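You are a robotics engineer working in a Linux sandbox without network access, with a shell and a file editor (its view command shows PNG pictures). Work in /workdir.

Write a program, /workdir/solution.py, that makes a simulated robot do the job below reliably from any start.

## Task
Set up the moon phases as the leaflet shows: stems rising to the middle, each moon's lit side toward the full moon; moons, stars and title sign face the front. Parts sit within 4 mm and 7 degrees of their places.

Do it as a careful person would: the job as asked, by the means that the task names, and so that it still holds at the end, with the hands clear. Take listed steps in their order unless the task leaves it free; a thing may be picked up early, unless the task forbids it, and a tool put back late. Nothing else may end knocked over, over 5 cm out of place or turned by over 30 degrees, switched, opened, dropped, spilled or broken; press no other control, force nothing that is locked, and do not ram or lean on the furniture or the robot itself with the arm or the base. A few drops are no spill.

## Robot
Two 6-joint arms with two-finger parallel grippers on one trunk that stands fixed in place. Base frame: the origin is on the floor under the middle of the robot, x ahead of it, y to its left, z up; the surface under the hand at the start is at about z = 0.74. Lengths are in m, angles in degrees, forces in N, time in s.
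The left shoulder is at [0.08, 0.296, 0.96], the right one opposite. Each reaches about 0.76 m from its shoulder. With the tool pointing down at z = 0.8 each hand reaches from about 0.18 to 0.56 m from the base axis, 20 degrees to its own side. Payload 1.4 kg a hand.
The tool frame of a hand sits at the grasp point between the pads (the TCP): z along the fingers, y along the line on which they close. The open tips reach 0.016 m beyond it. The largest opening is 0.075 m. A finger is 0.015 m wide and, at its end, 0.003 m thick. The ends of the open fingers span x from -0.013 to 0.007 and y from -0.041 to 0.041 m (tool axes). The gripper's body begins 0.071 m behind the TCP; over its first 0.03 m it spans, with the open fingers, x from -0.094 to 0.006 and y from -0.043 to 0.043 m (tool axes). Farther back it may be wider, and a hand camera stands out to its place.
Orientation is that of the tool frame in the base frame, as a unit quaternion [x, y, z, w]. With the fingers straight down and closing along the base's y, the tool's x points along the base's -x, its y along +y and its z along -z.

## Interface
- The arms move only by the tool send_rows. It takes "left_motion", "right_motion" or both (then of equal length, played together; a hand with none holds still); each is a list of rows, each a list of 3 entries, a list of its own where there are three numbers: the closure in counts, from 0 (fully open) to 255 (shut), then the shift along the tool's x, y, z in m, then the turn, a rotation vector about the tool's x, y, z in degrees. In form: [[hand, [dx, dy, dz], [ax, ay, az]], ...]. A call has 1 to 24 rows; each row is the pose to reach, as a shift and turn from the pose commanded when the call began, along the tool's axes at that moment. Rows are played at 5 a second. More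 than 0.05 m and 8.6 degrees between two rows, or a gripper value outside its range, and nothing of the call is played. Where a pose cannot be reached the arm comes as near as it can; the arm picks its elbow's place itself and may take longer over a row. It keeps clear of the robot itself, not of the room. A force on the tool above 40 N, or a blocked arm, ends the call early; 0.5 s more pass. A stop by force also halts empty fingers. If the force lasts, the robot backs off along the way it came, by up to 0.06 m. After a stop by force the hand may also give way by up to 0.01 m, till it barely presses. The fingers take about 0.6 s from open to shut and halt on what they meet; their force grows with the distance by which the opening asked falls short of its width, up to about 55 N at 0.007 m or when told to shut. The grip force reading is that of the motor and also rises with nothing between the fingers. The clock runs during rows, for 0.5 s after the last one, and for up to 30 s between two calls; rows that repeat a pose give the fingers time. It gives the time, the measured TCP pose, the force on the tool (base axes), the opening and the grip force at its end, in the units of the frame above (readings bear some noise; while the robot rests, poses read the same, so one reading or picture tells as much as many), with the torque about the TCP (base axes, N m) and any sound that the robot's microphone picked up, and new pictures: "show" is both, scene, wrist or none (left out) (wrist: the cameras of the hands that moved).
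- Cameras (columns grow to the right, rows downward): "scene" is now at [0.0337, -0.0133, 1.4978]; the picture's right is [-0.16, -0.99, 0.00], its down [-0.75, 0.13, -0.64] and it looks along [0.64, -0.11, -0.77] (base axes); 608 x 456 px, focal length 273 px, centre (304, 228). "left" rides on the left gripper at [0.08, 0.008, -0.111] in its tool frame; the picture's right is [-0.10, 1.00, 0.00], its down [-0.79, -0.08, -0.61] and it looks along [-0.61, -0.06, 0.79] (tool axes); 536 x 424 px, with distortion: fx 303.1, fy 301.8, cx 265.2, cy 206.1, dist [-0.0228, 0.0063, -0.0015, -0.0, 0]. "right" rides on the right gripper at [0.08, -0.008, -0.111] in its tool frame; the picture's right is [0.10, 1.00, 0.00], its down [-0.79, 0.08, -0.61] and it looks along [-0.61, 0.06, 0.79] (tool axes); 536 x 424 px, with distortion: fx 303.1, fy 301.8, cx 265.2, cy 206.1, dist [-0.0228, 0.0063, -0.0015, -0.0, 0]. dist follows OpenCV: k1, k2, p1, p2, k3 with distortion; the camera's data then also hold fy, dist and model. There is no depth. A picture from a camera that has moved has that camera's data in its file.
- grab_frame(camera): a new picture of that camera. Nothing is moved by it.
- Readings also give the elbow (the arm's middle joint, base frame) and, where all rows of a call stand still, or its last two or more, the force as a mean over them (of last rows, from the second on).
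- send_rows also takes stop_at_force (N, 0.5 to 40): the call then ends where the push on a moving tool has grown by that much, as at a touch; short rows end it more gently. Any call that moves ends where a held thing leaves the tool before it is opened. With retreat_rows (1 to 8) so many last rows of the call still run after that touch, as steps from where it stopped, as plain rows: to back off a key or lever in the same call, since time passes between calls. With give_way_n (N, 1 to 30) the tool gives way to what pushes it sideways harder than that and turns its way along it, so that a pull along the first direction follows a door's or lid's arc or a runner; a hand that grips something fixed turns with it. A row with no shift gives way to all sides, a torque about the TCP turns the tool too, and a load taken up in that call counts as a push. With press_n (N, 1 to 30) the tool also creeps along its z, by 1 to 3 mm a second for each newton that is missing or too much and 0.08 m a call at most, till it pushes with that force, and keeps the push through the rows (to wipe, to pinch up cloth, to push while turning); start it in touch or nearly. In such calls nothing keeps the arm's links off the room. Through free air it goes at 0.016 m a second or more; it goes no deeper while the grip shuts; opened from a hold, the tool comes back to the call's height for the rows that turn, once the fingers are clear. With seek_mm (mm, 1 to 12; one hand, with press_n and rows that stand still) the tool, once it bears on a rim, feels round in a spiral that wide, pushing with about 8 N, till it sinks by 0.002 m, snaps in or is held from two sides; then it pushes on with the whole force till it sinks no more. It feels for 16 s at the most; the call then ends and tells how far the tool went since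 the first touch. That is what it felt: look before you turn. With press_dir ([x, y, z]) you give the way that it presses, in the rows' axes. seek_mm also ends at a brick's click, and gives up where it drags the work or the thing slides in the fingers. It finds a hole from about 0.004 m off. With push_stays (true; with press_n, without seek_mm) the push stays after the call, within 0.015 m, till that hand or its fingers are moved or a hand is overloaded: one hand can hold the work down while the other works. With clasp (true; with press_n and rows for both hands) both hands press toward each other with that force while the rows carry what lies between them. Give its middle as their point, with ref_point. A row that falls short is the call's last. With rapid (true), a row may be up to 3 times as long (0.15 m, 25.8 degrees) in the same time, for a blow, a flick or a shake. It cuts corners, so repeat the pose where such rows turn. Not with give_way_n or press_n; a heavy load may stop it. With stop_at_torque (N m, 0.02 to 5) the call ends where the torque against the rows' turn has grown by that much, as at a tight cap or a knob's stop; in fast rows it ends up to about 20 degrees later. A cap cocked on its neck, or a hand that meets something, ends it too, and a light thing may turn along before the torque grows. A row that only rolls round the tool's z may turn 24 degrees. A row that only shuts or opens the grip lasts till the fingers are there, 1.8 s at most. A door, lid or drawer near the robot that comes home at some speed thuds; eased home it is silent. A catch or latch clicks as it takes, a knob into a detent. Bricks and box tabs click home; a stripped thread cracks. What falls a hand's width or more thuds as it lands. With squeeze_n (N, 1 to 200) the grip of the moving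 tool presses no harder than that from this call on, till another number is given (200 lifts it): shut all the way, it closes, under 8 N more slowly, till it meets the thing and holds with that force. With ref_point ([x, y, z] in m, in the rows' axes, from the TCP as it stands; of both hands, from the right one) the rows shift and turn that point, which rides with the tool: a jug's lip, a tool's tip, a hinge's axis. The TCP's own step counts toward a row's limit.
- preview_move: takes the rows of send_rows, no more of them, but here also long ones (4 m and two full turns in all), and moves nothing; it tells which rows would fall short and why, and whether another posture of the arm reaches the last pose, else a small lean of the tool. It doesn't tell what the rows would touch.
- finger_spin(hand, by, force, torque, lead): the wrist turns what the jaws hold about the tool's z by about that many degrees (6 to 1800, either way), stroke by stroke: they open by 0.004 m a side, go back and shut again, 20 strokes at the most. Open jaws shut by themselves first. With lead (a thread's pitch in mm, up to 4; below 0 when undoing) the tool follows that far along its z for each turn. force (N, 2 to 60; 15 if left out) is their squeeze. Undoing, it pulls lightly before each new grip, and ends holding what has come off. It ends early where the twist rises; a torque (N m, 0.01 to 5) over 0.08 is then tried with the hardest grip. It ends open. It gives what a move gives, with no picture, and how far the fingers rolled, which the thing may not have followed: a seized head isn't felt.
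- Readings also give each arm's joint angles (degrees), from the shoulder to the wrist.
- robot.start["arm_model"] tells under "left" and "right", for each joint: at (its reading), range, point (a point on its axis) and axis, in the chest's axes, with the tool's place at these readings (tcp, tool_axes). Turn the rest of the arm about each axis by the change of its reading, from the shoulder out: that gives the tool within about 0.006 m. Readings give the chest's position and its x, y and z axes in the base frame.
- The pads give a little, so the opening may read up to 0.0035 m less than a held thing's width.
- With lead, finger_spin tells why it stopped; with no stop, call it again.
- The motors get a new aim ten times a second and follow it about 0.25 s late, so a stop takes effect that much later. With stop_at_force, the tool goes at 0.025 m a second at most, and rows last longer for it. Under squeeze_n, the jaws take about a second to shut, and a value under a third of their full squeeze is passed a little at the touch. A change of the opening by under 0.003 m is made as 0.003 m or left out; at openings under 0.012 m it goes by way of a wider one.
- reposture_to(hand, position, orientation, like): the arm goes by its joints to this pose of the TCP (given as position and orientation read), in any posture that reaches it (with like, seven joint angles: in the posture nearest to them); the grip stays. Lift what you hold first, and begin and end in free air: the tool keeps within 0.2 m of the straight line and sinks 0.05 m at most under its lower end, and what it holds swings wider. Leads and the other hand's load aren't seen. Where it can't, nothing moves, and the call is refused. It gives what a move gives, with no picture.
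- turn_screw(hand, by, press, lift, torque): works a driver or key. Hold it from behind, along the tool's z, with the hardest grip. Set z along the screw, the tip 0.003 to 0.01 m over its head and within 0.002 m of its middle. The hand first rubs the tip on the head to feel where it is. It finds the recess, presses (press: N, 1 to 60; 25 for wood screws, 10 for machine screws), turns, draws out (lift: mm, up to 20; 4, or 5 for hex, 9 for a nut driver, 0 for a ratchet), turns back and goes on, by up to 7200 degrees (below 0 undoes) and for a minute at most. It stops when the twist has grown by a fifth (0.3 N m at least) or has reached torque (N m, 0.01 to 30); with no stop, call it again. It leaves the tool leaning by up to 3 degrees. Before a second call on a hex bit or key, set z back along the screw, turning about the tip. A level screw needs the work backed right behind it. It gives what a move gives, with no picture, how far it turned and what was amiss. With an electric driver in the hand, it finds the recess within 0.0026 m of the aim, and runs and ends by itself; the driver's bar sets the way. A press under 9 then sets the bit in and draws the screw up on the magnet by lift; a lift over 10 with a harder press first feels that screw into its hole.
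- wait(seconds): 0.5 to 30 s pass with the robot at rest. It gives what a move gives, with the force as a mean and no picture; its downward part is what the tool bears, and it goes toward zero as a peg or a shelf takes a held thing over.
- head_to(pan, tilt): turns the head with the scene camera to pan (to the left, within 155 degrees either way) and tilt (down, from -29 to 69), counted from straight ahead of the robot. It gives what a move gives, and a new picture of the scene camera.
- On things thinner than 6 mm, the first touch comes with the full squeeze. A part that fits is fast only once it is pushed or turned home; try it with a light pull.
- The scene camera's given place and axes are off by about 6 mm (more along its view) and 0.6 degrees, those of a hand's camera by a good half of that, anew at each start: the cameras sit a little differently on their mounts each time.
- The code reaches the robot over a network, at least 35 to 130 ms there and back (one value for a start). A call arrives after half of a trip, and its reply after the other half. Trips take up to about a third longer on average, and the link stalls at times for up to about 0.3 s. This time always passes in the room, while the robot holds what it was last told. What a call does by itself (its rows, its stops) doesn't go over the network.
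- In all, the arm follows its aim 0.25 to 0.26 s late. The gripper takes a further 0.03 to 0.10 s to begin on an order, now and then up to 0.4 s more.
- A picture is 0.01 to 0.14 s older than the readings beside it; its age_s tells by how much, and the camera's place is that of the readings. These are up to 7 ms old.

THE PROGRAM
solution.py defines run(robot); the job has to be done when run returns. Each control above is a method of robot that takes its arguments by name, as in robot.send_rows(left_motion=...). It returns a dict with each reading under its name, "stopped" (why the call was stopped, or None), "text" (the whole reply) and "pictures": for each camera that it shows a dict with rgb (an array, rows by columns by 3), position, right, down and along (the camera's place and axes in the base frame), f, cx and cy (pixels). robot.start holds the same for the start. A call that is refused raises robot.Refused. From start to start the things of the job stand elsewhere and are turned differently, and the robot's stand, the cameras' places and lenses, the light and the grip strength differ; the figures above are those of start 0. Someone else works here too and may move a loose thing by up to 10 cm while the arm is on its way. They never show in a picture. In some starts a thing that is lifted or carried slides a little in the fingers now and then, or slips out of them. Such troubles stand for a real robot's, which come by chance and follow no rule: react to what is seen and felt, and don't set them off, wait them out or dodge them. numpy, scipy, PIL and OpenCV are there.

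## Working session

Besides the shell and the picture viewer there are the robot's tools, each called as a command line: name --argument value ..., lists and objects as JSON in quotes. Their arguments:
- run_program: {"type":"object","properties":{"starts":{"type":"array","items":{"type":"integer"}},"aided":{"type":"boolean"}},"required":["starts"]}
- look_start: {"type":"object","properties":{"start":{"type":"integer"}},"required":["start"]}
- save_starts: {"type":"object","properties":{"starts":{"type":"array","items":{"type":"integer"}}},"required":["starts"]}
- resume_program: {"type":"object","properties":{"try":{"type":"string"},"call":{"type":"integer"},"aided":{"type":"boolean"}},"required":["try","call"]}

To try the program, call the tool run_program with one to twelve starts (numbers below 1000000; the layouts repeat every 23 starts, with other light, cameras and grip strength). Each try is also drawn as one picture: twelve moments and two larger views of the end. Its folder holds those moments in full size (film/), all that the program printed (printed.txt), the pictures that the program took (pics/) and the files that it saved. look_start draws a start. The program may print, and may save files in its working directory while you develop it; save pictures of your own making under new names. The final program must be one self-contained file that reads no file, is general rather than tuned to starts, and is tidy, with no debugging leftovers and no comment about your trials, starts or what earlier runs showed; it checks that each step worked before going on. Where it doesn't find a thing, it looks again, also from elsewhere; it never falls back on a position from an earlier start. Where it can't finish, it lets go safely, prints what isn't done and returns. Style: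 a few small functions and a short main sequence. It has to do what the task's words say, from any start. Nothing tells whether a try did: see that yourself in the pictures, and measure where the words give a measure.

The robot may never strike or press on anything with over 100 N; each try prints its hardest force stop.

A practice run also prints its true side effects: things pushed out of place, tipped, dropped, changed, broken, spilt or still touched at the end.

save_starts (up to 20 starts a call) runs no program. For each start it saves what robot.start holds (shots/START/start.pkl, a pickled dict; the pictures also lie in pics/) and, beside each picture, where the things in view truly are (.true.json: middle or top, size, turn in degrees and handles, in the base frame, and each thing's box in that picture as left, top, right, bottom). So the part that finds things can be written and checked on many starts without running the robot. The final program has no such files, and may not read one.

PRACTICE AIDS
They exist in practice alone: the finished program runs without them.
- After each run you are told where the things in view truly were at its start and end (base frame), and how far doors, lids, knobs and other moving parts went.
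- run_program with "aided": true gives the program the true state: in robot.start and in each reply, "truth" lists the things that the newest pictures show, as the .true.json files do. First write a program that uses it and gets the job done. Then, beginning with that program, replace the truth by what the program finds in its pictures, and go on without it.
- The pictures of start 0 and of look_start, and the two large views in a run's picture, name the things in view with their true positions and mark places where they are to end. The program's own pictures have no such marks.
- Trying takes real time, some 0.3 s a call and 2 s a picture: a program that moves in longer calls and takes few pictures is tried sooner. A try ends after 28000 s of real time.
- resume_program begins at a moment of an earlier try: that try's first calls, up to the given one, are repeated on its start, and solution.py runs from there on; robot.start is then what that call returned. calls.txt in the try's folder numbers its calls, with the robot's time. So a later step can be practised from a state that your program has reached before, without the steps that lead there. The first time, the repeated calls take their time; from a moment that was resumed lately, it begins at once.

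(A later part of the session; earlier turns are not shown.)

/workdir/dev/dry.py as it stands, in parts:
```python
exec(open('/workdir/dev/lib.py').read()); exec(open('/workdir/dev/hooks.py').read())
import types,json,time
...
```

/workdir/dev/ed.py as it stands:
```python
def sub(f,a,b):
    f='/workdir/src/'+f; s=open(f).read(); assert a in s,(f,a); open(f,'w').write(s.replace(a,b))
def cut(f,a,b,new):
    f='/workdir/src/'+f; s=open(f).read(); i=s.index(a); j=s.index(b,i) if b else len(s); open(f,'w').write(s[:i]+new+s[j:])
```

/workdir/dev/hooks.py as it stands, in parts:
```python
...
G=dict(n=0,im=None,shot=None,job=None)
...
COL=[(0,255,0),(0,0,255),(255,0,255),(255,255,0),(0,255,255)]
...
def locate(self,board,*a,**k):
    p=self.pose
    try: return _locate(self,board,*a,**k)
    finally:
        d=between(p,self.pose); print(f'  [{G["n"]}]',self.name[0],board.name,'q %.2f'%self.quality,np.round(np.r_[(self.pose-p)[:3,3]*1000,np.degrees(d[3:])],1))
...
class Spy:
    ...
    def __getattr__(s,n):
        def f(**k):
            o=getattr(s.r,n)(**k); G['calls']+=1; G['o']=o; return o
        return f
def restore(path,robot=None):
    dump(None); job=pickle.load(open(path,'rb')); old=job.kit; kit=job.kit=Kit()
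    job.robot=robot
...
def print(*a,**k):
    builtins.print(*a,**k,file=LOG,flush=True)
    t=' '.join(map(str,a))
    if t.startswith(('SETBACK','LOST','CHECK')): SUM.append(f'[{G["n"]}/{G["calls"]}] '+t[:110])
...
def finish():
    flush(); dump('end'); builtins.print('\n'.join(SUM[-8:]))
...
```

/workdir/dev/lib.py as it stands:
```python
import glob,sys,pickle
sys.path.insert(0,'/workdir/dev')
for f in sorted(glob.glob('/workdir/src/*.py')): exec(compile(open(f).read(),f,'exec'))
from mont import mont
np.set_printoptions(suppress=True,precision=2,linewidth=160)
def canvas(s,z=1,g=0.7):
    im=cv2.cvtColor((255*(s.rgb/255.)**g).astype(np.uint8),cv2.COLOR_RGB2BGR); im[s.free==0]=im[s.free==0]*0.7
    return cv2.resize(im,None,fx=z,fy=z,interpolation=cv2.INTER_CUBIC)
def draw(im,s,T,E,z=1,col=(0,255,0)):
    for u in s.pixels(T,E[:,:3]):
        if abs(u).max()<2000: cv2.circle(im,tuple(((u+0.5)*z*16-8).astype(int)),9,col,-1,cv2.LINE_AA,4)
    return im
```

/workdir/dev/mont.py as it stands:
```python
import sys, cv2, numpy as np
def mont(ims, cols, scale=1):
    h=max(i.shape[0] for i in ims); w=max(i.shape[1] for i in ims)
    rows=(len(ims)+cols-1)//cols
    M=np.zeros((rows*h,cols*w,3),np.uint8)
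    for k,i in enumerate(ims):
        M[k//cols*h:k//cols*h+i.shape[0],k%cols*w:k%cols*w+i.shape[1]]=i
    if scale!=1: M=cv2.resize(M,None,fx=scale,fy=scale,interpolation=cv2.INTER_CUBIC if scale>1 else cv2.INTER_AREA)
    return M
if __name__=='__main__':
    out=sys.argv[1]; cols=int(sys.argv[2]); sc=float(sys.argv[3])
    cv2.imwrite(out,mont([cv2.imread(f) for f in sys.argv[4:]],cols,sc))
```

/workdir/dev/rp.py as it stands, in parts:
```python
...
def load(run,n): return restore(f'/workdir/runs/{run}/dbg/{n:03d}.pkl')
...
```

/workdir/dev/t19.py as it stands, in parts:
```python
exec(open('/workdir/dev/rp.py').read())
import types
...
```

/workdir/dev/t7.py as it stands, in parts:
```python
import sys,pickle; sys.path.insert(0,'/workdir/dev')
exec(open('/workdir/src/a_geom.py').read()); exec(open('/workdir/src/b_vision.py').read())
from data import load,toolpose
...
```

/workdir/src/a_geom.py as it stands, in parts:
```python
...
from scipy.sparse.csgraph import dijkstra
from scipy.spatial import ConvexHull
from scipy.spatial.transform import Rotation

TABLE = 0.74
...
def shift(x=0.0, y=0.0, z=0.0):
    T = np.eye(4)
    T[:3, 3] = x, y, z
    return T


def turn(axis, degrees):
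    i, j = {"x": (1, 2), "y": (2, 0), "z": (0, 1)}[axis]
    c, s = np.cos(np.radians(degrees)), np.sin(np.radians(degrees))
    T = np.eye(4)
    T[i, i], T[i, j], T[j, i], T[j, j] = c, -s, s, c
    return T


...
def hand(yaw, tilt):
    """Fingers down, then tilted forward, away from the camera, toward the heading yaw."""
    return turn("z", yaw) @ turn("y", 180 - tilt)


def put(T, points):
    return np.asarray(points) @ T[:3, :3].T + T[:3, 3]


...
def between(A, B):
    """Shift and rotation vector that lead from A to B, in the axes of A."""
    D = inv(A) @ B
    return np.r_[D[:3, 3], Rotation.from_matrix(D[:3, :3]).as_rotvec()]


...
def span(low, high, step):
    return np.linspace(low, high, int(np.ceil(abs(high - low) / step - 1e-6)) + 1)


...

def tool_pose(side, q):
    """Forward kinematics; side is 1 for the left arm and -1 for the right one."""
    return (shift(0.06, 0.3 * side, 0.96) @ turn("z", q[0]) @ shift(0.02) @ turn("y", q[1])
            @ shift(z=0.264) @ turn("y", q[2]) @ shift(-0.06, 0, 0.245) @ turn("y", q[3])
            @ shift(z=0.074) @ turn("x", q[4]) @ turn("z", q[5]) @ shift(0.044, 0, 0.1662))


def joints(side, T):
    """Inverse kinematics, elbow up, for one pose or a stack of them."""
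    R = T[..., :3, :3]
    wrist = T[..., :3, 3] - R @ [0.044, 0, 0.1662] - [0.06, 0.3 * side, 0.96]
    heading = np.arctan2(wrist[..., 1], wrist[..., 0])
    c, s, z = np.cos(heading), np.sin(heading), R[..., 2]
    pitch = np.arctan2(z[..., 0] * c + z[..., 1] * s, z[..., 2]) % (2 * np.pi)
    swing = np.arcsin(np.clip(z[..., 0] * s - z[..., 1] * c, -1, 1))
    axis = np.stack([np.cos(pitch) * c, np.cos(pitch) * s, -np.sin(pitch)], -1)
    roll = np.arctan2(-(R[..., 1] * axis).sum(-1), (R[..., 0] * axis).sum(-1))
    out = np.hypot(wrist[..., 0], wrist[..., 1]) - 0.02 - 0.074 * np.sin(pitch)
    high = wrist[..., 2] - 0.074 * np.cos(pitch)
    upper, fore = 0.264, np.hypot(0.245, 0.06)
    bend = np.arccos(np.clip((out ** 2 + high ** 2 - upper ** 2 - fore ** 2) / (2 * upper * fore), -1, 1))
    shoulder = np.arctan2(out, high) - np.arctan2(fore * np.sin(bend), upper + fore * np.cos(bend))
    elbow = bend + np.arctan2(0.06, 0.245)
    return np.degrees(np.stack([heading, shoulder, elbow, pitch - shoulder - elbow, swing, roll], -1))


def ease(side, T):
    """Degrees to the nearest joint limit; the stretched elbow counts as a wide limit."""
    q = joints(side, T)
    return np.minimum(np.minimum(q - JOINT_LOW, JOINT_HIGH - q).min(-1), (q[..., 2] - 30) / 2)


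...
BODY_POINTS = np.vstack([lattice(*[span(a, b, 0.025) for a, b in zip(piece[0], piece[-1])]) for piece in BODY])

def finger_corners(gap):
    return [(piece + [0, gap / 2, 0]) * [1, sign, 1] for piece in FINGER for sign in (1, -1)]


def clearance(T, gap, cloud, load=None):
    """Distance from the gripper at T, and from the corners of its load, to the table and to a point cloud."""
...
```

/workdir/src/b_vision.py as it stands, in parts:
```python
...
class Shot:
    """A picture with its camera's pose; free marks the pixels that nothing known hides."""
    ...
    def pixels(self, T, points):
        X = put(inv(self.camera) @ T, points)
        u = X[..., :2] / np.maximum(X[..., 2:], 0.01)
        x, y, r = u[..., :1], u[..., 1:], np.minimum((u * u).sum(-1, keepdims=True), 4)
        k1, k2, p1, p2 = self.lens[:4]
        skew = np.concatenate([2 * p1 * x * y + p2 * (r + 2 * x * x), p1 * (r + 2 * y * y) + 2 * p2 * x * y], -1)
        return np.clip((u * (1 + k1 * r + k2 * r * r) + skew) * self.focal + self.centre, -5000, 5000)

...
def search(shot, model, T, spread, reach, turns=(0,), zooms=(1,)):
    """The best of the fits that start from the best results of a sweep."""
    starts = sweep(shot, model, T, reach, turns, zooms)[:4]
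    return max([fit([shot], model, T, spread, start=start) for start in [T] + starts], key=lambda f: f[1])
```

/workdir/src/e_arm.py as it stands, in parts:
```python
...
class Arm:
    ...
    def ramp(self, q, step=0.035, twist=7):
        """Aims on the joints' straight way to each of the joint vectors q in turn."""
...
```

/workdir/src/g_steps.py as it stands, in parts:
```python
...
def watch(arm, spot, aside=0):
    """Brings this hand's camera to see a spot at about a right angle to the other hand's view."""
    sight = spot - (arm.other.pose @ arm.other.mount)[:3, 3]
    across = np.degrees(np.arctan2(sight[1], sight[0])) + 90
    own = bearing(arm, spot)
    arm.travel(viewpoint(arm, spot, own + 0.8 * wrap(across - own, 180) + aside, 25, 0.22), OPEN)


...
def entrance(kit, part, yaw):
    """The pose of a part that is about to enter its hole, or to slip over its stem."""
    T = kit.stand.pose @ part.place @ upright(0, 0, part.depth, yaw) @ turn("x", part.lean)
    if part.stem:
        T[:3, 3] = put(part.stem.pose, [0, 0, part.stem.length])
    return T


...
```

run_program --starts '[4,6,14,12,22,17]' --aided true

```text
start 4: the program ran to its end; ended at 1218 s after 865 calls; force stops 0; side effects: moon star0 is still touched; picture: runs/029_start4/film.png
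truly, at the start (base frame, m): slate stand middle [0.475, 0.069, 0.753], turned -88.0 degrees; crescent moon middle [0.465, 0.357, 0.783], turned 143.0 degrees; short stem middle [0.558, -0.195, 0.78], turned 85.0 degrees; half moon middle [0.587, 0.442, 0.783], turned 98.0 degrees; tall stem middle [0.614, -0.311, 0.791], turned 85.0 degrees; gibbous moon middle [0.406, 0.433, 0.783], turned -82.0 degrees; tallest stem middle [0.618, -0.256, 0.802], turned 85.0 degrees; full moon middle [0.525, 0.449, 0.783], turned -82.0 degrees; tall stem middle [0.549, -0.305, 0.791], turned 85.0 degrees; gibbous moon middle [0.536, 0.37, 0.783], turned 98.0 degrees; short stem middle [0.623, -0.201, 0.78], turned 85.0 degrees; half moon middle [0.417, 0.354, 0.783], turned 98.0 degrees; shortest stem middle [0.494, -0.19, 0.769], turned 85.0 degrees; crescent moon middle [0.449, 0.424, 0.783], turned -83.0 degrees; star pin middle [0.484, -0.299, 0.772], turned -95.0 degrees; star pin middle [0.554, -0.25, 0.772], turned -95.0 degrees
truly, at the end (base frame, m): slate stand middle [0.413, 0.067, 0.753], turned -67.0 degrees; shortest stem middle [0.48, -0.068, 0.773], turned 104.0 degrees; crescent moon middle [0.479, -0.066, 0.815], turned 114.0 degrees; half moon middle [0.384, 0.161, 0.837], turned -66.0 degrees; gibbous moon middle [0.403, 0.116, 0.858], turned -67.0 degrees; tallest stem middle [0.422, 0.071, 0.806], turned 123.0 degrees; full moon middle [0.422, 0.07, 0.88], turned -67.0 degrees; gibbous moon middle [0.44, 0.026, 0.859], turned 114.0 degrees; half moon middle [0.46, -0.02, 0.837], turned 113.0 degrees; crescent moon middle [0.367, 0.206, 0.815], turned -68.0 degrees; star pin middle [0.272, -0.382, 1.049], turned -111.0 degrees; star pin middle [0.347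, 0.25, 0.776], turned -66.0 degrees; title sign middle [0.374, -0.109, 0.76], turned -121.0 degrees; moon rack middle [0.5, 0.41, 0.752], turned -82.0 degrees; slotted block middle [0.374, -0.109, 0.747], turned -121.0 degrees
[303/825] SETBACK the left arm was stopped: out of reach
[304/840] SETBACK the left arm was stopped: out of reach
[305/855] SETBACK the left arm was stopped: out of reach
[305/865] LOST giving up
[305/865] LOST giving up

start 6: the program ran to its end; ended at 874 s after 647 calls; force stops 0; side effects: moon is still touched; picture: runs/029_start6/film.png
truly, at the start (base frame, m): slate stand middle [0.514, 0.024, 0.753], turned -99.0 degrees; shortest stem middle [0.428, -0.346, 0.769], turned 100.0 degrees; crescent moon middle [0.43, 0.324, 0.783], turned -93.0 degrees; short stem middle [0.482, -0.28, 0.78], turned 100.0 degrees; half moon middle [0.552, 0.374, 0.783], turned 87.0 degrees; tall stem middle [0.566, -0.377, 0.791], turned 100.0 degrees; gibbous moon middle [0.373, 0.397, 0.783], turned -93.0 degrees; tallest stem middle [0.556, -0.323, 0.802], turned 100.0 degrees; full moon middle [0.493, 0.391, 0.783], turned -93.0 degrees; tall stem middle [0.502, -0.389, 0.791], turned 100.0 degrees; gibbous moon middle [0.489, 0.311, 0.783], turned 87.0 degrees; short stem middle [0.546, -0.269, 0.78], turned 100.0 degrees; half moon middle [0.37, 0.317, 0.783], turned 87.0 degrees; shortest stem middle [0.418, -0.292, 0.769], turned 100.0 degrees; crescent moon middle [0.434, 0.404, 0.783], turned -93.0 degrees; star pin middle [0.438, -0.4, 0.772], turned -80.0 degrees
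truly, at the end (base frame, m): slate stand middle [0.4, 0.009, 0.753], turned -74.0 degrees; shortest stem middle [0.451, -0.132, 0.773], turned 126.0 degrees; crescent moon middle [0.429, 0.324, 0.783], turned -92.0 degrees; short stem middle [0.437, -0.084, 0.784], turned 125.0 degrees; half moon middle [0.264, 0.375, 1.052], turned 110.0 degrees; tall stem middle [0.395, 0.059, 0.795], turned 153.0 degrees; gibbous moon middle [0.395, 0.059, 0.858], turned -75.0 degrees; tallest stem middle [0.409, 0.012, 0.806], turned 136.0 degrees; full moon middle [0.409, 0.012, 0.88], turned -73.0 degrees; tall stem middle [0.423, -0.036, 0.795], turned 110.0 degrees; gibbous moon middle [0.423, -0.036, 0.858], turned 106.0 degrees; short stem middle [0.381, 0.108, 0.784], turned 152.0 degrees; half moon middle [0.437, -0.083, 0.837], turned 107.0 degrees; shortest stem middle [0.367, 0.156, 0.773], turned 171.0 degrees; crescent moon middle [0.432, 0.403, 0.783], turned -92.0 degrees; star pin middle [0.438, -0.4, 0.772], turned -80.0 degrees
[222/583] SETBACK the left arm was stopped: out of reach
[229/611] SETBACK the left arm was stopped: out of reach
[236/638] SETBACK the left arm was stopped: out of reach
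[236/647] LOST giving up
[236/647] LOST giving up

start 14: the program ran to its end; ended at 773 s after 552 calls; force stops 0; side effects: moon is still touched; picture: runs/029_start14/film.png
truly, at the start (base frame, m): slate stand middle [0.512, 0.048, 0.753], turned -76.0 degrees; shortest stem middle [0.338, -0.289, 0.769], turned 96.0 degrees; crescent moon middle [0.467, 0.341, 0.783], turned 70.0 degrees; short stem middle [0.396, -0.227, 0.78], turned 96.0 degrees; half moon middle [0.559, 0.458, 0.783], turned 114.0 degrees; tall stem middle [0.473, -0.329, 0.791], turned 96.0 degrees; gibbous moon middle [0.388, 0.399, 0.783], turned -66.0 degrees; tallest stem middle [0.467, -0.275, 0.802], turned 96.0 degrees; full moon middle [0.498, 0.448, 0.783], turned -66.0 degrees; tall stem middle [0.409, -0.337, 0.791], turned 96.0 degrees; gibbous moon middle [0.534, 0.39, 0.783], turned 149.0 degrees; short stem middle [0.461, -0.22, 0.78], turned 96.0 degrees; half moon middle [0.402, 0.333, 0.783], turned 138.0 degrees; shortest stem middle [0.332, -0.235, 0.769], turned 96.0 degrees; crescent moon middle [0.439, 0.433, 0.783], turned -66.0 degrees; star pin middle [0.344, -0.344, 0.772], turned -84.0 degrees
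truly, at the end (base frame, m): slate stand middle [0.443, 0.037, 0.753], turned -75.0 degrees; shortest stem middle [0.491, -0.106, 0.773], turned 104.0 degrees; crescent moon middle [0.467, 0.341, 0.783], turned 70.0 degrees; half moon middle [0.478, -0.056, 0.837], turned 105.0 degrees; tall stem middle [0.44, 0.087, 0.795], turned 145.0 degrees; gibbous moon middle [0.44, 0.087, 0.858], turned -75.0 degrees; tallest stem middle [0.453, 0.039, 0.806], turned 135.0 degrees; full moon middle [0.453, 0.039, 0.88], turned -77.0 degrees; tall stem middle [0.466, -0.009, 0.795], turned 133.0 degrees; gibbous moon middle [0.466, -0.009, 0.858], turned 105.0 degrees; short stem middle [0.427, 0.136, 0.784], turned 135.0 degrees; half moon middle [0.276, 0.386, 1.05], turned -158.0 degrees; shortest stem middle [0.414, 0.184, 0.773], turned 145.0 degrees; crescent moon middle [0.438, 0.433, 0.783], turned -66.0 degrees; star pin middle [0.344, -0.344, 0.772], turned -84.0 degrees; star pin middle [0.402, -0.282, 0.772], turned -84.0 degrees
[197/519] SETBACK the right arm was stopped: out of reach
[198/531] SETBACK the right arm was stopped: out of reach
[199/543] SETBACK the right arm was stopped: out of reach
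[199/552] LOST giving up
[199/552] LOST giving up

start 12: the program ran to its end; ended at 1232 s after 908 calls; force stops 0; side effects: none; picture: runs/029_start12/film.png
truly, at the start (base frame, m): slate stand middle [0.565, -0.044, 0.753], turned 89.0 degrees; shortest stem middle [0.361, -0.404, 0.769], turned 100.0 degrees; crescent moon middle [0.329, 0.261, 0.783], turned -87.0 degrees; short stem middle [0.415, -0.338, 0.78], turned 100.0 degrees; half moon middle [0.446, 0.322, 0.783], turned 93.0 degrees; tall stem middle [0.499, -0.435, 0.791], turned 100.0 degrees; gibbous moon middle [0.265, 0.328, 0.783], turned -87.0 degrees; tallest stem middle [0.489, -0.381, 0.802], turned 100.0 degrees; full moon middle [0.385, 0.334, 0.783], turned -87.0 degrees; tall stem middle [0.435, -0.447, 0.791], turned 100.0 degrees; gibbous moon middle [0.389, 0.254, 0.783], turned 93.0 degrees; short stem middle [0.479, -0.327, 0.78], turned 100.0 degrees; half moon middle [0.269, 0.248, 0.783], turned 93.0 degrees; shortest stem middle [0.351, -0.35, 0.769], turned 100.0 degrees; crescent moon middle [0.325, 0.341, 0.783], turned -87.0 degrees; star pin middle [0.371, -0.458, 0.772], turned -80.0 degrees
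truly, at the end (base frame, m): slate stand middle [0.416, -0.025, 0.753], turned -73.0 degrees; shortest stem middle [0.468, -0.166, 0.773], turned 123.0 degrees; crescent moon middle [0.468, -0.165, 0.815], turned 106.0 degrees; short stem middle [0.454, -0.118, 0.784], turned 122.0 degrees; half moon middle [0.453, -0.117, 0.837], turned 107.0 degrees; tall stem middle [0.411, 0.025, 0.795], turned 166.0 degrees; gibbous moon middle [0.439, -0.069, 0.859], turned 107.0 degrees; tallest stem middle [0.425, -0.023, 0.806], turned 147.0 degrees; full moon middle [0.425, -0.023, 0.88], turned 107.0 degrees; tall stem middle [0.439, -0.07, 0.795], turned 140.0 degrees; gibbous moon middle [0.411, 0.025, 0.858], turned -73.0 degrees; short stem middle [0.397, 0.073, 0.784], turned 137.0 degrees; half moon middle [0.397, 0.072, 0.837], turned -73.0 degrees; shortest stem middle [0.383, 0.121, 0.773], turned 112.0 degrees; crescent moon middle [0.383, 0.12, 0.815], turned -74.0 degrees; star pin middle [0.481, -0.209, 0.776], turned -73.0 degrees
[13/37] SETBACK the right arm was stopped: stopped in row 4 (right hand): the held thing left the tool; the commanded 
[17/64] SETBACK the stand does not follow
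[320/907] CHECK ['gibbous moon 1.5mm yaw 0 tilt 3', 'half moon 1.9mm yaw 0 tilt 3', 'half moon 1.7mm yaw 0 tilt 4', 'cre

start 22: the program ran to its end; ended at 627 s after 455 calls; force stops 0; side effects: moon is still touched; picture: runs/029_start22/film.png
truly, at the start (base frame, m): slate stand middle [0.508, 0.054, 0.753], turned -84.0 degrees; shortest stem middle [0.404, -0.282, 0.769], turned 99.0 degrees; crescent moon middle [0.526, 0.338, 0.783], turned -82.0 degrees; short stem middle [0.459, -0.217, 0.78], turned 99.0 degrees; tall stem middle [0.541, -0.315, 0.791], turned 99.0 degrees; gibbous moon middle [0.448, 0.391, 0.783], turned 174.0 degrees; tallest stem middle [0.532, -0.261, 0.802], turned 99.0 degrees; tall stem middle [0.477, -0.326, 0.791], turned 99.0 degrees; gibbous moon middle [0.587, 0.336, 0.783], turned 98.0 degrees; short stem middle [0.524, -0.207, 0.78], turned 99.0 degrees; half moon middle [0.468, 0.32, 0.783], turned 98.0 degrees; shortest stem middle [0.395, -0.227, 0.769], turned 99.0 degrees; crescent moon middle [0.515, 0.417, 0.783], turned -82.0 degrees; star pin middle [0.413, -0.336, 0.772], turned -81.0 degrees; star pin middle [0.468, -0.271, 0.772], turned -81.0 degrees; title sign middle [0.349, 0.028, 0.76], turned -87.0 degrees
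truly, at the end (base frame, m): slate stand middle [0.434, 0.06, 0.753], turned -72.0 degrees; shortest stem middle [0.489, -0.08, 0.773], turned 106.0 degrees; crescent moon middle [0.526, 0.338, 0.783], turned -82.0 degrees; short stem middle [0.474, -0.032, 0.784], turned 128.0 degrees; half moon middle [0.637, 0.408, 0.783], turned 98.0 degrees; tall stem middle [0.429, 0.111, 0.795], turned 148.0 degrees; gibbous moon middle [0.448, 0.391, 0.783], turned 174.0 degrees; tallest stem middle [0.444, 0.063, 0.806], turned 148.0 degrees; full moon middle [0.444, 0.063, 0.88], turned -72.0 degrees; tall stem middle [0.459, 0.015, 0.795], turned 139.0 degrees; gibbous moon middle [0.264, 0.369, 1.047], turned 107.0 degrees; short stem middle [0.413, 0.158, 0.784], turned 141.0 degrees; half moon middle [0.468, 0.32, 0.783], turned 98.0 degrees; crescent moon middle [0.515, 0.417, 0.783], turned -82.0 degrees; star pin middle [0.413, -0.337, 0.772], turned -81.0 degrees; star pin middle [0.468, -0.272, 0.772], turned -81.0 degrees
[155/420] SETBACK the right arm was stopped: out of reach
[156/433] SETBACK the right arm was stopped: out of reach
[157/446] SETBACK the right arm was stopped: out of reach
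[157/455] LOST giving up
[157/455] LOST giving up

start 17: the program ran to its end; ended at 914 s after 587 calls; force stops 1, the hardest at 40 N; side effects: moon is still touched; picture: runs/029_start17/film.png
truly, at the start (base frame, m): slate stand middle [0.284, 0.096, 0.753], turned -96.0 degrees; shortest stem middle [0.472, -0.322, 0.769], turned 85.0 degrees; crescent moon middle [0.439, 0.317, 0.783], turned -90.0 degrees; short stem middle [0.541, -0.272, 0.78], turned 85.0 degrees; half moon middle [0.556, 0.393, 0.783], turned 2.0 degrees; tall stem middle [0.597, -0.387, 0.791], turned 85.0 degrees; gibbous moon middle [0.366, 0.399, 0.783], turned 19.0 degrees; tallest stem middle [0.601, -0.332, 0.802], turned 85.0 degrees; full moon middle [0.498, 0.387, 0.783], turned -90.0 degrees; tall stem middle [0.532, -0.382, 0.791], turned 85.0 degrees; gibbous moon middle [0.499, 0.307, 0.783], turned 90.0 degrees; short stem middle [0.606, -0.278, 0.78], turned 85.0 degrees; half moon middle [0.379, 0.306, 0.783], turned 90.0 degrees; shortest stem middle [0.476, -0.267, 0.769], turned 85.0 degrees; crescent moon middle [0.429, 0.384, 0.783], turned 8.0 degrees; star pin middle [0.467, -0.376, 0.772], turned -95.0 degrees
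truly, at the end (base frame, m): slate stand middle [0.318, 0.018, 0.753], turned -93.0 degrees; shortest stem middle [0.32, -0.132, 0.773], turned 128.0 degrees; crescent moon middle [0.438, 0.317, 0.783], turned -90.0 degrees; short stem middle [0.323, -0.082, 0.784], turned 116.0 degrees; half moon middle [0.556, 0.393, 0.783], turned 2.0 degrees; tall stem middle [0.331, 0.068, 0.795], turned 162.0 degrees; gibbous moon middle [0.366, 0.399, 0.783], turned 19.0 degrees; tallest stem middle [0.406, 0.03, 0.744], turned -27.0 degrees; full moon middle [0.286, 0.385, 1.068], turned -68.0 degrees; tall stem middle [0.295, -0.068, 0.77], turned 142.0 degrees; gibbous moon middle [0.499, 0.307, 0.783], turned 90.0 degrees; short stem middle [0.333, 0.118, 0.784], turned 137.0 degrees; half moon middle [0.379, 0.306, 0.783], turned 90.0 degrees; shortest stem middle [0.336, 0.168, 0.773], turned 144.0 degrees; crescent moon middle [0.429, 0.384, 0.783], turned 8.0 degrees; star pin middle [0.466, -0.377, 0.772], turned -95.0 degrees
[45/170] SETBACK the 116 mm stem is not where it was
[73/254] SETBACK the 94 mm stem is not where it was
[149/482] SETBACK the right arm was stopped: stopped in row 2 (right hand): the force on the tool passed its limit at 40
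[171/553] SETBACK the 116 mm stem is not where it was
[174/566] SETBACK the 116 mm stem is not where it was
[177/579] SETBACK the 116 mm stem is not where it was
[177/587] LOST giving up
[177/587] LOST giving up
```

```bash
cd /workdir; ls runs/029_start4 | head; for x in "4 825" "6 583" "14 519" "22 420"; do set -- $x; echo == $1; grep -n -E "^ *($2|$(($2-1))) " runs/029_start$1/calls.txt | cut -c1-400; grep -B8 -m1 SETBACK runs/029_start$1/dbg/log.txt | cut -c1-150; done
```

```text
calls.txt
dbg
film
film.png
pics
printed.txt
solution.py
== 4
824:824 1136.9 s send_rows
825:825 1137.7 s send_rows
  [300] r grasp [ 2.  -2.  28.2  0.5  0.1  0.2]
  [301] r stem rack q 0.90 [-0.6  0.1  0.3 -0.2 -0.1  0. ]
  [301] r grasp [ 0.  -0.6  1.1  0.3  0.4  1. ]
   opening 0.0291
  [302] r stem rack q 0.90 [ 0.5  0.2 -0.4 -0.2  0.2 -0.1]
  [302] r in hand [-0.4  0.   0.1  0.3  0.4 -0.4]
   place 90 0.6144531909393247
  [303] r stand q 0.65 [ 4.6 -7.1  0.2  0.   0.6  0. ]
SETBACK the left arm was stopped: out of reach
== 6
582:582 775.0 s grab_frame
583:583 776.6 s send_rows
  [220] l sink -0.0001 [-0.1  0.  -4.1 -0.2 -0.2  0.2]
  [220] l sink 0.0006 [ 0.2 -0.4 -7.4 -0.2 -0.2  0.2]
  [220] l sink 0.0005 [  0.7  -0.8 -11.5  -0.3  -0.3   0.2]
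  [221] l stand q 0.69 [-0.1 -0.3 -0.7 -0.   0.3  0.1]
  [222] r stand q 0.86 [ 0.1 -0.2 -0.1  0.   0.   0. ]
  [222] l hand [1.   0.83 0.68] 19.0 [ 0.1  0.1 -0.8  0.   0.1  0.1]
  [222] l held [-0.1 -0.2  0.   0.6  0.3 -0.1]
  [222] l seated [  0.2  -0.3 -11.5   0.4   0.3   0. ]
SETBACK the left arm was stopped: out of reach
== 14
518:518 701.1 s grab_frame
519:519 705.9 s send_rows
  [194] l grasp [-0.2  1.  27.7  0.6  0.7  0. ]
  [195] l moon rack q 0.83 [-0.2 -0.5  0.1 -0.1 -0.2 -0.1]
  [195] l grasp [0.5 0.3 0.6 0.8 0.5 0.5]
   opening 0.0088
  [196] l moon rack q 0.80 [ 0.  -0.1  0.2  0.   0.   0.1]
  [196] l in hand [-0.2 -0.   0.   1.1  0.1  0.3]
   place -30 0.7889260067330642
  [197] l stand q 0.77 [ 1.5  1.8 -4.8 -0.8 -1.3 -0.6]
SETBACK the right arm was stopped: out of reach
== 22
419:419 550.2 s grab_frame
420:420 554.5 s send_rows
  [152] l grasp [ 0.  -2.2 26.4 -1.  -0.7 -1.6]
  [153] l moon rack q 0.66 [ 0.8  0.2  0.7 -0.1 -0.2 -0.1]
  [153] l grasp [ 3.   0.3  0.1 -0.9  0.1 -0.5]
   opening 0.0432
  [154] l moon rack q 0.64 [-0.1 -0.  -0.1  0.1  0.1  0.1]
  [154] l in hand [ 3.  -0.2  0.2 -0.8 -0.1 -1.1]
   place -110 0.34594358831023675
  [155] l stand q 0.83 [ 3.   0.1 -2.3 -0.2  0.8  0.4]
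SETBACK the right arm was stopped: out of reach
```

```bash
cd /workdir && cat > /tmp/e.py <<'EOF'
s=open('/workdir/dev/hooks.py').read()
s=s.replace("G['calls']+=1; G['o']=o; return o","G['calls']+=1; G['o']=o\n            if o.get('stopped') or 'out of reach' in o.get('text',''): print('TEXT',G['calls'],o['text'][:700].replace('\\n',' | '))\n            return o")
open('/workdir/dev/hooks.py','w').write(s)
EOF
python /tmp/e.py; cat > solution.py <<'EOF'
exec(open('/workdir/dev/lib.py').read()); exec(open('/workdir/dev/hooks.py').read())
def run(robot):
    job=restore('/workdir/runs/029_start14/dbg/197.pkl',Spy(robot)); L,R=job.arms; L.locate(job.kit.stand)
    spot=put(entrance(job.kit,L.held,-30),[0,0,0.005]); _t=R.travel
    def travel(goal,gap): print('goal',joints(-1,goal),goal[:3,3],'left',joints(1,L.read),L.read[:3,3]); _t(goal,gap)
    R.travel=travel
    try: watch(R,spot)
    except Setback as e: print(e,joints(-1,R.read),G['o']['right_joint angles'],G['o']['text'])
    job.robot.head_to(pan=0,tilt=50)
    finish(); builtins.print(open('dbg/log.txt').read())
EOF
```

```text
(no output)
```

resume_program --try "029_start14" --call 518 --aided true

```text
start 14: the program crashed; ended at 707 s after 3 calls; force stops 0; side effects: moon is still touched; picture: runs/030_start14/film.png
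truly, at the start (base frame, m): slate stand middle [0.512, 0.048, 0.753], turned -76.0 degrees; shortest stem middle [0.338, -0.289, 0.769], turned 96.0 degrees; crescent moon middle [0.467, 0.341, 0.783], turned 70.0 degrees; short stem middle [0.396, -0.227, 0.78], turned 96.0 degrees; half moon middle [0.559, 0.458, 0.783], turned 114.0 degrees; tall stem middle [0.473, -0.329, 0.791], turned 96.0 degrees; gibbous moon middle [0.388, 0.399, 0.783], turned -66.0 degrees; tallest stem middle [0.467, -0.275, 0.802], turned 96.0 degrees; full moon middle [0.498, 0.448, 0.783], turned -66.0 degrees; tall stem middle [0.409, -0.337, 0.791], turned 96.0 degrees; gibbous moon middle [0.534, 0.39, 0.783], turned 149.0 degrees; short stem middle [0.461, -0.22, 0.78], turned 96.0 degrees; half moon middle [0.402, 0.333, 0.783], turned 138.0 degrees; shortest stem middle [0.332, -0.235, 0.769], turned 96.0 degrees; crescent moon middle [0.439, 0.433, 0.783], turned -66.0 degrees; star pin middle [0.344, -0.344, 0.772], turned -84.0 degrees
truly, at the end (base frame, m): slate stand middle [0.443, 0.037, 0.753], turned -75.0 degrees; shortest stem middle [0.491, -0.106, 0.773], turned 104.0 degrees; crescent moon middle [0.467, 0.341, 0.783], turned 70.0 degrees; short stem middle [0.478, -0.057, 0.784], turned 97.0 degrees; half moon middle [0.478, -0.056, 0.837], turned 105.0 degrees; tall stem middle [0.44, 0.087, 0.795], turned 145.0 degrees; gibbous moon middle [0.44, 0.087, 0.858], turned -75.0 degrees; tallest stem middle [0.453, 0.039, 0.806], turned 135.0 degrees; full moon middle [0.453, 0.039, 0.88], turned -77.0 degrees; tall stem middle [0.466, -0.009, 0.795], turned 133.0 degrees; gibbous moon middle [0.466, -0.009, 0.858], turned 105.0 degrees; short stem middle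 [0.427, 0.136, 0.784], turned 135.0 degrees; half moon middle [0.426, 0.139, 0.865], turned -105.0 degrees; shortest stem middle [0.414, 0.184, 0.773], turned 145.0 degrees; crescent moon middle [0.438, 0.433, 0.783], turned -66.0 degrees; title sign middle [0.352, 0.027, 0.76], turned -127.0 degrees
Traceback (most recent call last):
  File "solution.py", line 10, in run
    finish(); builtins.print(open('dbg/log.txt').read())
    ~~~~~~^^
  File "<string>", line 89, in finish
  File "<string>", line 13, in dump
AttributeError: Can't get local object 'run.<locals>.travel'
```

```bash
cd /workdir && cat runs/030_start14/dbg/log.txt | cut -c1-1200
```

```text
  [1] l stand q 0.78 [ 1.4  1.8 -4.7 -0.7 -1.3 -0.6]
goal [66.26 34.94 63.51 65.61 25.75 56.67] [0.28 0.11 0.96] left [-17.89  28.83  89.    61.25   0.05 -95.87] [0.43 0.14 0.89]
TEXT 2 clock: 706.0 | left_position: [0.4276, 0.135, 0.8899] | left_orientation: [-0.629, 0.777, -0.007, 0.004] | left_ft_force: [-0.1, 0.2, 0.0] | left_moment: [-0.04, 0.0, 0.01] | left_finger_gap: 0.0088 | left_finger_force: 52.9 | left_joint angles: [18.0, 28.8, 0.0, 88.9, 61.3, 90.0, 95.9] | left_elbow: [0.2, 0.255, 1.191] | right_position: [0.2797, 0.0632, 1.0161] | right_orientation: [-0.081, 0.966, -0.002, 0.246] | right_ft_force: [-0.1, -4.5, -2.9] | right_moment: [-0.03, 0.05, 0.04] | right_finger_gap: 0.075 | right_finger_force: 0.0 | right_joint angles: [63.8, 27.2, 0.0, 62.8, 74.5, 114.2, 50.9] | right_elbow: [0.1219, -0.1739, 1.1951] | right hand out of reach, approached as far as the arm can: row 20 (row 20: the arm w
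the right arm was stopped: out of reach [63.85 27.27 62.78 74.57 24.27 50.94] [63.8, 27.2, 0.0, 62.8, 74.5, 114.2, 50.9] clock: 706.0
left_position: [0.4276, 0.135, 0.8899]
left_orientation: [-0.629, 0.777, -0.007, 0.004]
left_ft_force: [-0.1, 0.2, 0.0]
left_moment: [-0.04, 0.0, 0.01]
left_finger_gap: 0.0088
left_finger_force: 52.9
left_joint angles: [18.0, 28.8, 0.0, 88.9, 61.3, 90.0, 95.9]
left_elbow: [0.2, 0.255, 1.191]
right_position: [0.2797, 0.0632, 1.0161]
right_orientation: [-0.081, 0.966, -0.002, 0.246]
right_ft_force: [-0.1, -4.5, -2.9]
right_moment: [-0.03, 0.05, 0.04]
right_finger_gap: 0.075
right_finger_force: 0.0
right_joint angles: [63.8, 27.2, 0.0, 62.8, 74.5, 114.2, 50.9]
right_elbow: [0.1219, -0.1739, 1.1951]
right hand out of reach, approached as far as the arm can: row 20 (row 20: the arm would meet the other arm; short by 0.01 m and 1.0 degrees)
right joints allow a turn about the tool's z of: [60.0, 0.0]
the right forearm leant on something, up to 4 N
chest position: [-0.0, 0.0001, 0.96]
chest axes: [[1.0, 0.0, 0.0], [0.0, 1.0, 0.0], [0.0, 0.0, 1.0]]
head pan, tilt: [-0.1, 60.0]
```

```bash
cd /workdir && ls runs/030_start14/pics runs/030_start14/film; python - <<'EOF'
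import cv2,glob,numpy as np
a=cv2.imread(sorted(glob.glob('/workdir/runs/030_start14/pics/*scene.png'))[-1]); a=(255*(a/255.)**0.6).astype(np.uint8)
cv2.imwrite('/workdir/v/a.png',cv2.resize(a,None,fx=2,fy=2,interpolation=cv2.INTER_CUBIC))
EOF
```

```text
runs/030_start14/film:
00_0s.png
01_26s.png
02_70s.png
03_96s.png
04_141s.png
05_176s.png
06_250s.png
07_311s.png
08_427s.png
09_536s.png
10_706s.png
11_707s.png

runs/030_start14/pics:
567_left.json
567_left.png
568_left.json
568_left.png
571_scene.json
571_scene.png
```

View /workdir/v/a.png

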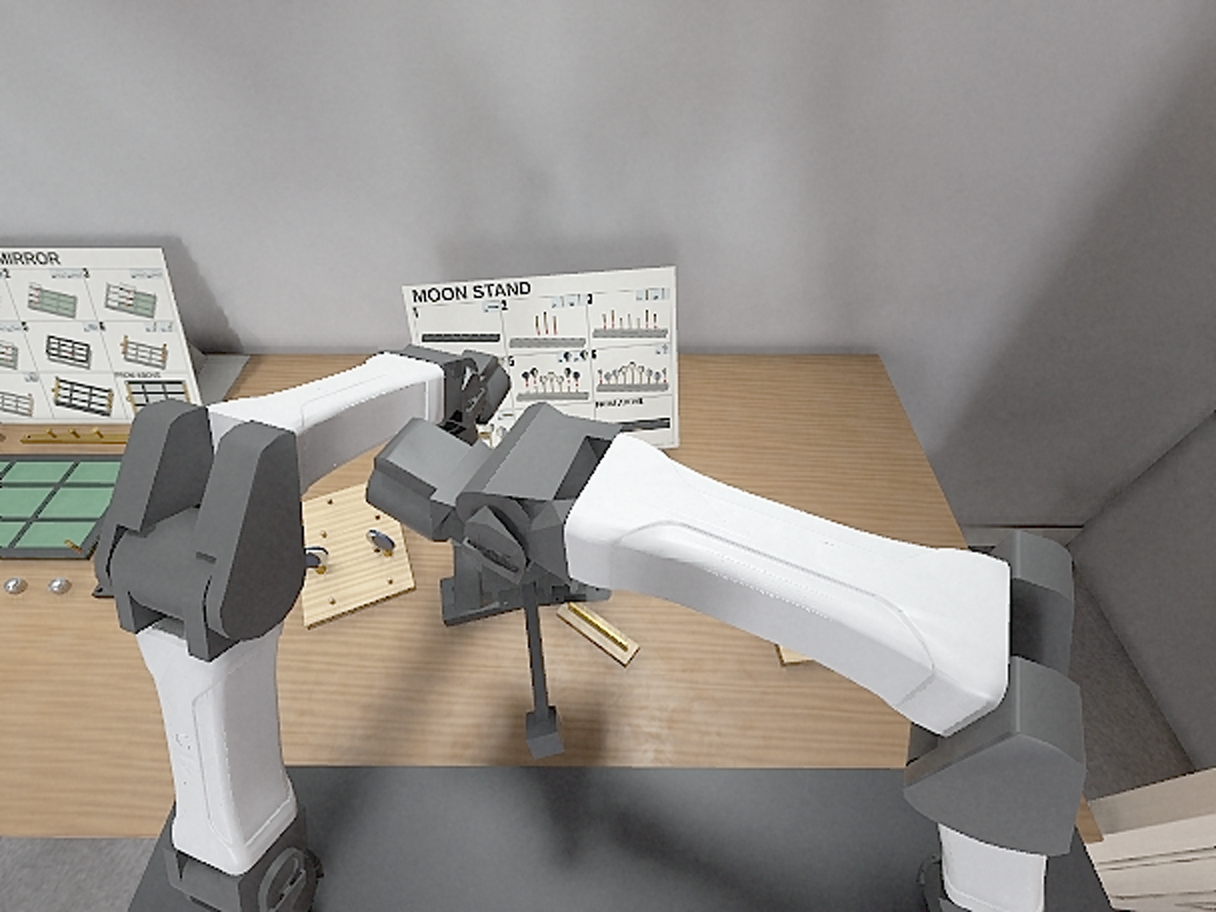

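```bash
cd /workdir && cat > /tmp/e.py <<'EOF'
exec(open('/workdir/dev/ed.py').read())
cut('a_geom.py','def tool_pose','def joints','''def link_poses(side, q):
    """Forward kinematics: upper arm, forearm, wrist and tool; side is 1 for the left arm and -1 for the right one."""
    upper = shift(0.06, 0.3 * side, 0.96) @ turn("z", q[0]) @ shift(0.02) @ turn("y", q[1])
    fore = upper @ shift(z=0.264) @ turn("y", q[2])
    wrist = fore @ shift(-0.06, 0, 0.245) @ turn("y", q[3])
    return upper, fore, wrist, wrist @ shift(z=0.074) @ turn("x", q[4]) @ turn("z", q[5]) @ shift(0.044, 0, 0.1662)


def tool_pose(side, q):
    return link_poses(side, q)[3]


''')
sub('a_geom.py','''def finger_corners''','''LINK_BALLS = [np.array([(0, 0, z, 0.048) for z in span(0.06, 0.264, 0.035)]),
              np.array([(-0.06, 0, z, 0.042) for z in span(0, 0.245, 0.03)] + [(-0.03, 0, 0.01, 0.055)]),
              np.array([(x, 0, z, 0.042) for x, z in ((0, 0.04), (0, 0.074), (-0.04, 0.074), (-0.07, 0.074), (-0.04, 0.035))]),
              np.c_[BODY_POINTS, np.zeros(len(BODY_POINTS))]]


def arm_gap(one, other):
    """The distance between two arms, each given by its side and its tool's pose, leaving out hand to hand."""
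    balls = [[np.c_[put(M, link[:, :3]), link[:, 3]] for M, link in zip(link_poses(side, joints(side, T)), LINK_BALLS)]
             for side, T in (one, other)]
    pairs = [(np.vstack(a[:3]), np.vstack(b)) for a, b in (balls, balls[::-1])]
    return min((cdist(a[:, :3], b[:, :3]) - a[:, 3:] - b[:, 3]).min() for a, b in pairs)


def finger_corners''')
sub('a_geom.py','from scipy.spatial import ConvexHull\n','from scipy.spatial import ConvexHull\nfrom scipy.spatial.distance import cdist\n')
EOF
python /tmp/e.py; cat > /tmp/t.py <<'EOF'
exec(open('/workdir/dev/rp.py').read()); import json
p=json.load(open('/workdir/runs/030_start14/pics/571_scene.json')); p['rgb']=cv2.imread('/workdir/runs/030_start14/pics/571_scene.png')[...,::-1].copy(); s=Shot(p); im=canvas(s,2,0.6)
Q={1:np.array([-17.89,28.83,89.,61.25,0.05,-95.87]),-1:np.array([63.85,27.27,62.78,74.57,24.27,50.94])}
for side,q in Q.items():
    for M,B,c in zip(link_poses(side,q),LINK_BALLS,COL):
        for b in B:
            P=put(M,b[:3]); u=s.pixels(np.eye(4),P); z=put(inv(s.camera),P)[2]
            cv2.circle(im,tuple((u*2).astype(int)),max(1,int(2*273*b[3]/z)),c,1)
print(arm_gap(*[(k,tool_pose(k,q)) for k,q in Q.items()]), arm_gap((1,tool_pose(1,Q[1])),(-1,tool_pose(-1,[66.26,34.94,63.51,65.61,25.75,56.67]))))
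cv2.imwrite('/workdir/v/a.png',im[250:])
EOF
python /tmp/t.py
```

```text
0.018975084300941553 0.0019396130926698368
```

View /workdir/v/a.png

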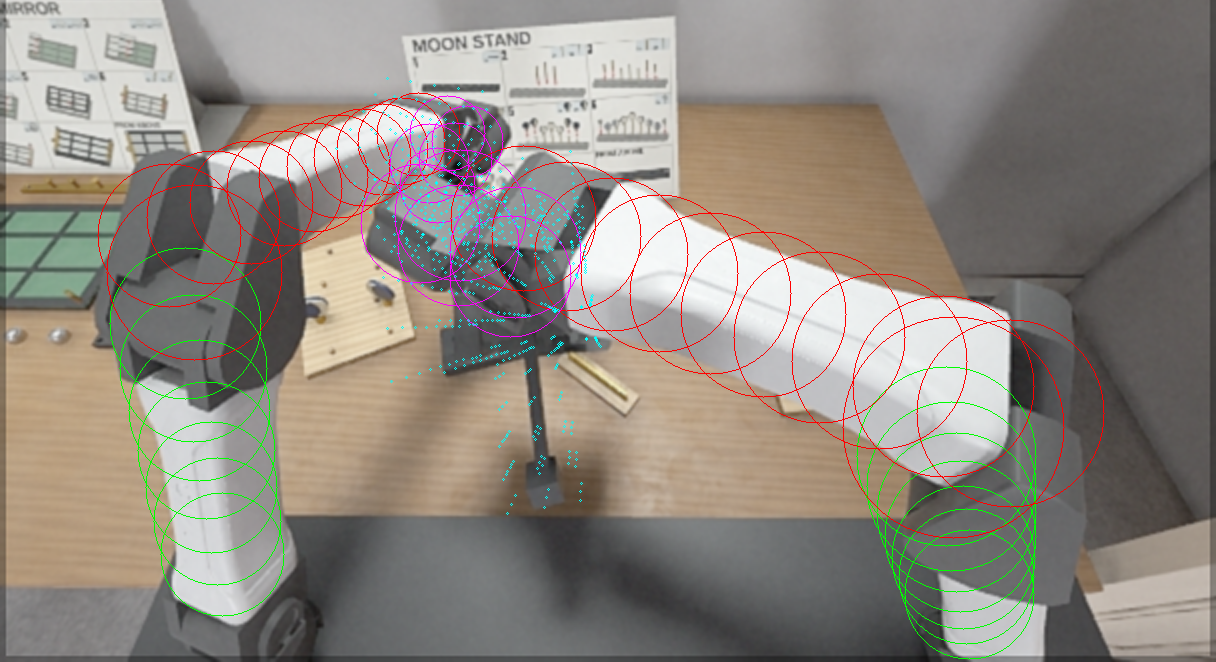

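```bash
cd /workdir && cat > solution.py <<'EOF'
exec(open('/workdir/dev/lib.py').read()); exec(open('/workdir/dev/hooks.py').read())
import re
def run(robot):
    job=restore('/workdir/runs/029_start14/dbg/197.pkl',robot); L,R=job.arms; rng=np.random.default_rng(1); G['calls']=0
    hull=put(L.read,np.vstack(finger_corners(L.opening)+[BODY_POINTS])); fing=put(L.read,np.vstack(finger_corners(L.opening))); n=0
    def gaps(T): return np.round([arm_gap((1,L.read),(-1,T))*1000,clearance(T,OPEN,hull)*1000,clearance(T,OPEN,fing)*1000])
    while n<40:
        aim=L.read[:3,3]+(rng.normal(0,0.015,3) if n%2 else rng.normal(0,0.08,3)+[-0.08,0,0.12])
        T=shift(*aim)@hand(rng.uniform(0,120),rng.uniform(0,90))@turn('z',rng.uniform(-90,90)); B=T@shift(z=-0.11)
        if min(ease(-1,np.array([T,B])))<4 or min(gaps(B))<40 or min(gaps(T))>5: continue
        way=R.ramp([joints(-1,B)],0.08,20)
        if min(min(gaps(W)) for W in way)<35 or len(way)>10: continue
        way+=[T@shift(z=-b) for b in span(0.1,0,0.008)]; n+=1
        rows=[[0,s[:3].tolist(),np.degrees(s[3:]).tolist()] for s in (between(R.aim,W) for W in way)]
        t=robot.preview_move(right_motion=rows)['text']
        if n<3: print(t[:900])
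        m=re.search(r'rows? (\d+)',t)
        if m and 'meet' in t: k=int(m.group(1))-1; print('stop',gaps(way[k-1]),gaps(way[k]),re.findall(r'would [a-z ]+',t)[:1])
        else: print('free',gaps(way[-1]),t[:60] if 'short' in t else '')
    builtins.print(open('dbg/log.txt').read())
EOF
```

```text
(no output)
```

resume_program --try "029_start14" --call 518 --aided true

```text
start 14: the program ran to its end; ended at 706 s after 40 calls; force stops 0; side effects: moon is still touched; picture: runs/031_start14/film.png
truly, at the start (base frame, m): slate stand middle [0.512, 0.048, 0.753], turned -76.0 degrees; shortest stem middle [0.338, -0.289, 0.769], turned 96.0 degrees; crescent moon middle [0.467, 0.341, 0.783], turned 70.0 degrees; short stem middle [0.396, -0.227, 0.78], turned 96.0 degrees; half moon middle [0.559, 0.458, 0.783], turned 114.0 degrees; tall stem middle [0.473, -0.329, 0.791], turned 96.0 degrees; gibbous moon middle [0.388, 0.399, 0.783], turned -66.0 degrees; tallest stem middle [0.467, -0.275, 0.802], turned 96.0 degrees; full moon middle [0.498, 0.448, 0.783], turned -66.0 degrees; tall stem middle [0.409, -0.337, 0.791], turned 96.0 degrees; gibbous moon middle [0.534, 0.39, 0.783], turned 149.0 degrees; short stem middle [0.461, -0.22, 0.78], turned 96.0 degrees; half moon middle [0.402, 0.333, 0.783], turned 138.0 degrees; shortest stem middle [0.332, -0.235, 0.769], turned 96.0 degrees; crescent moon middle [0.439, 0.433, 0.783], turned -66.0 degrees; star pin middle [0.344, -0.344, 0.772], turned -84.0 degrees
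truly, at the end (base frame, m): slate stand middle [0.443, 0.037, 0.753], turned -75.0 degrees; shortest stem middle [0.491, -0.106, 0.773], turned 104.0 degrees; crescent moon middle [0.467, 0.341, 0.783], turned 70.0 degrees; short stem middle [0.478, -0.057, 0.784], turned 97.0 degrees; half moon middle [0.478, -0.056, 0.837], turned 105.0 degrees; tall stem middle [0.44, 0.087, 0.795], turned 145.0 degrees; gibbous moon middle [0.44, 0.087, 0.858], turned -75.0 degrees; tallest stem middle [0.453, 0.039, 0.806], turned 135.0 degrees; full moon middle [0.453, 0.039, 0.88], turned -77.0 degrees; tall stem middle [0.466, -0.009, 0.795], turned 133.0 degrees; gibbous moon middle [0.466, -0.009, 0.858], turned 105.0 degrees; short stem middle [0.427, 0.136, 0.784], turned 135.0 degrees; half moon middle [0.426, 0.139, 0.865], turned -105.0 degrees; shortest stem middle [0.414, 0.184, 0.773], turned 145.0 degrees; crescent moon middle [0.438, 0.433, 0.783], turned -66.0 degrees; star pin middle [0.344, -0.344, 0.772], turned -84.0 degrees
right hand would fall short: row 21, 22, 23 (row 21: the arm would meet the other arm; short by 0.011 m and 0.0 degrees; no clear posture reaches the last pose from here; it does with the tool turned by [12.0, -1.0, 9.0] degrees about the base axes)
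stop [ 4.  0. 50.] [-1. -3. 50.] ['would fall short']
every row is in reach
free [32.  0.  0.] 
free [48. -0. 50.] 
free [47.  2.  7.] 
stop [12.  8. 50.] [ 6. 14. 50.] ['would fall short']
free [ 10. -11.   8.] 
free [84. -6. 50.] 
free [27. -9. 18.] 
free [61. -0. 46.] 
free [ 35. -13.   5.] 
free [72. -4. 50.] 
free [ 12. -11.  11.] 
stop [10. 11. 50.] [ 3.  9. 50.] ['would fall short']
free [15. -4. 18.] 
free [51. -9. 30.] 
free [9. 5. 5.] 
free [ 24. -13.  50.] 
free [26. -7. -1.] 
free [114.   4.  50.] 
free [ 20. -12.   1.] 
free [92. -1. 50.] 
free [36. -7. 14.] 
stop [ 4. 20. 50.] [-3. 14. 50.] ['would fall short']
free [31. -4. 10.] 
free [66. -5. 20.] 
free [26.  2.  2.] 
stop [10.  2. 50.] [ 5.  2. 50.] ['would fall short']
free [ 6. -8. 12.] 
stop [ 8.  8. 50.] [ 3.  3. 50.] ['would fall short']
free [35. -5.  8.] 
stop [97.  5. 50.] [90.  5. 50.] ['would fall short']
free [31. -8. 18.] 
free [92. -4. 50.] 
free [26. -2.  6.] 
free [110.  -1.  50.] 
free [36.  1.  1.] 
free [31. -8. 43.] 
free [22. -3. -3.] 
free [55. -9. 50.] 
free [ 23. -11.   2.]
```

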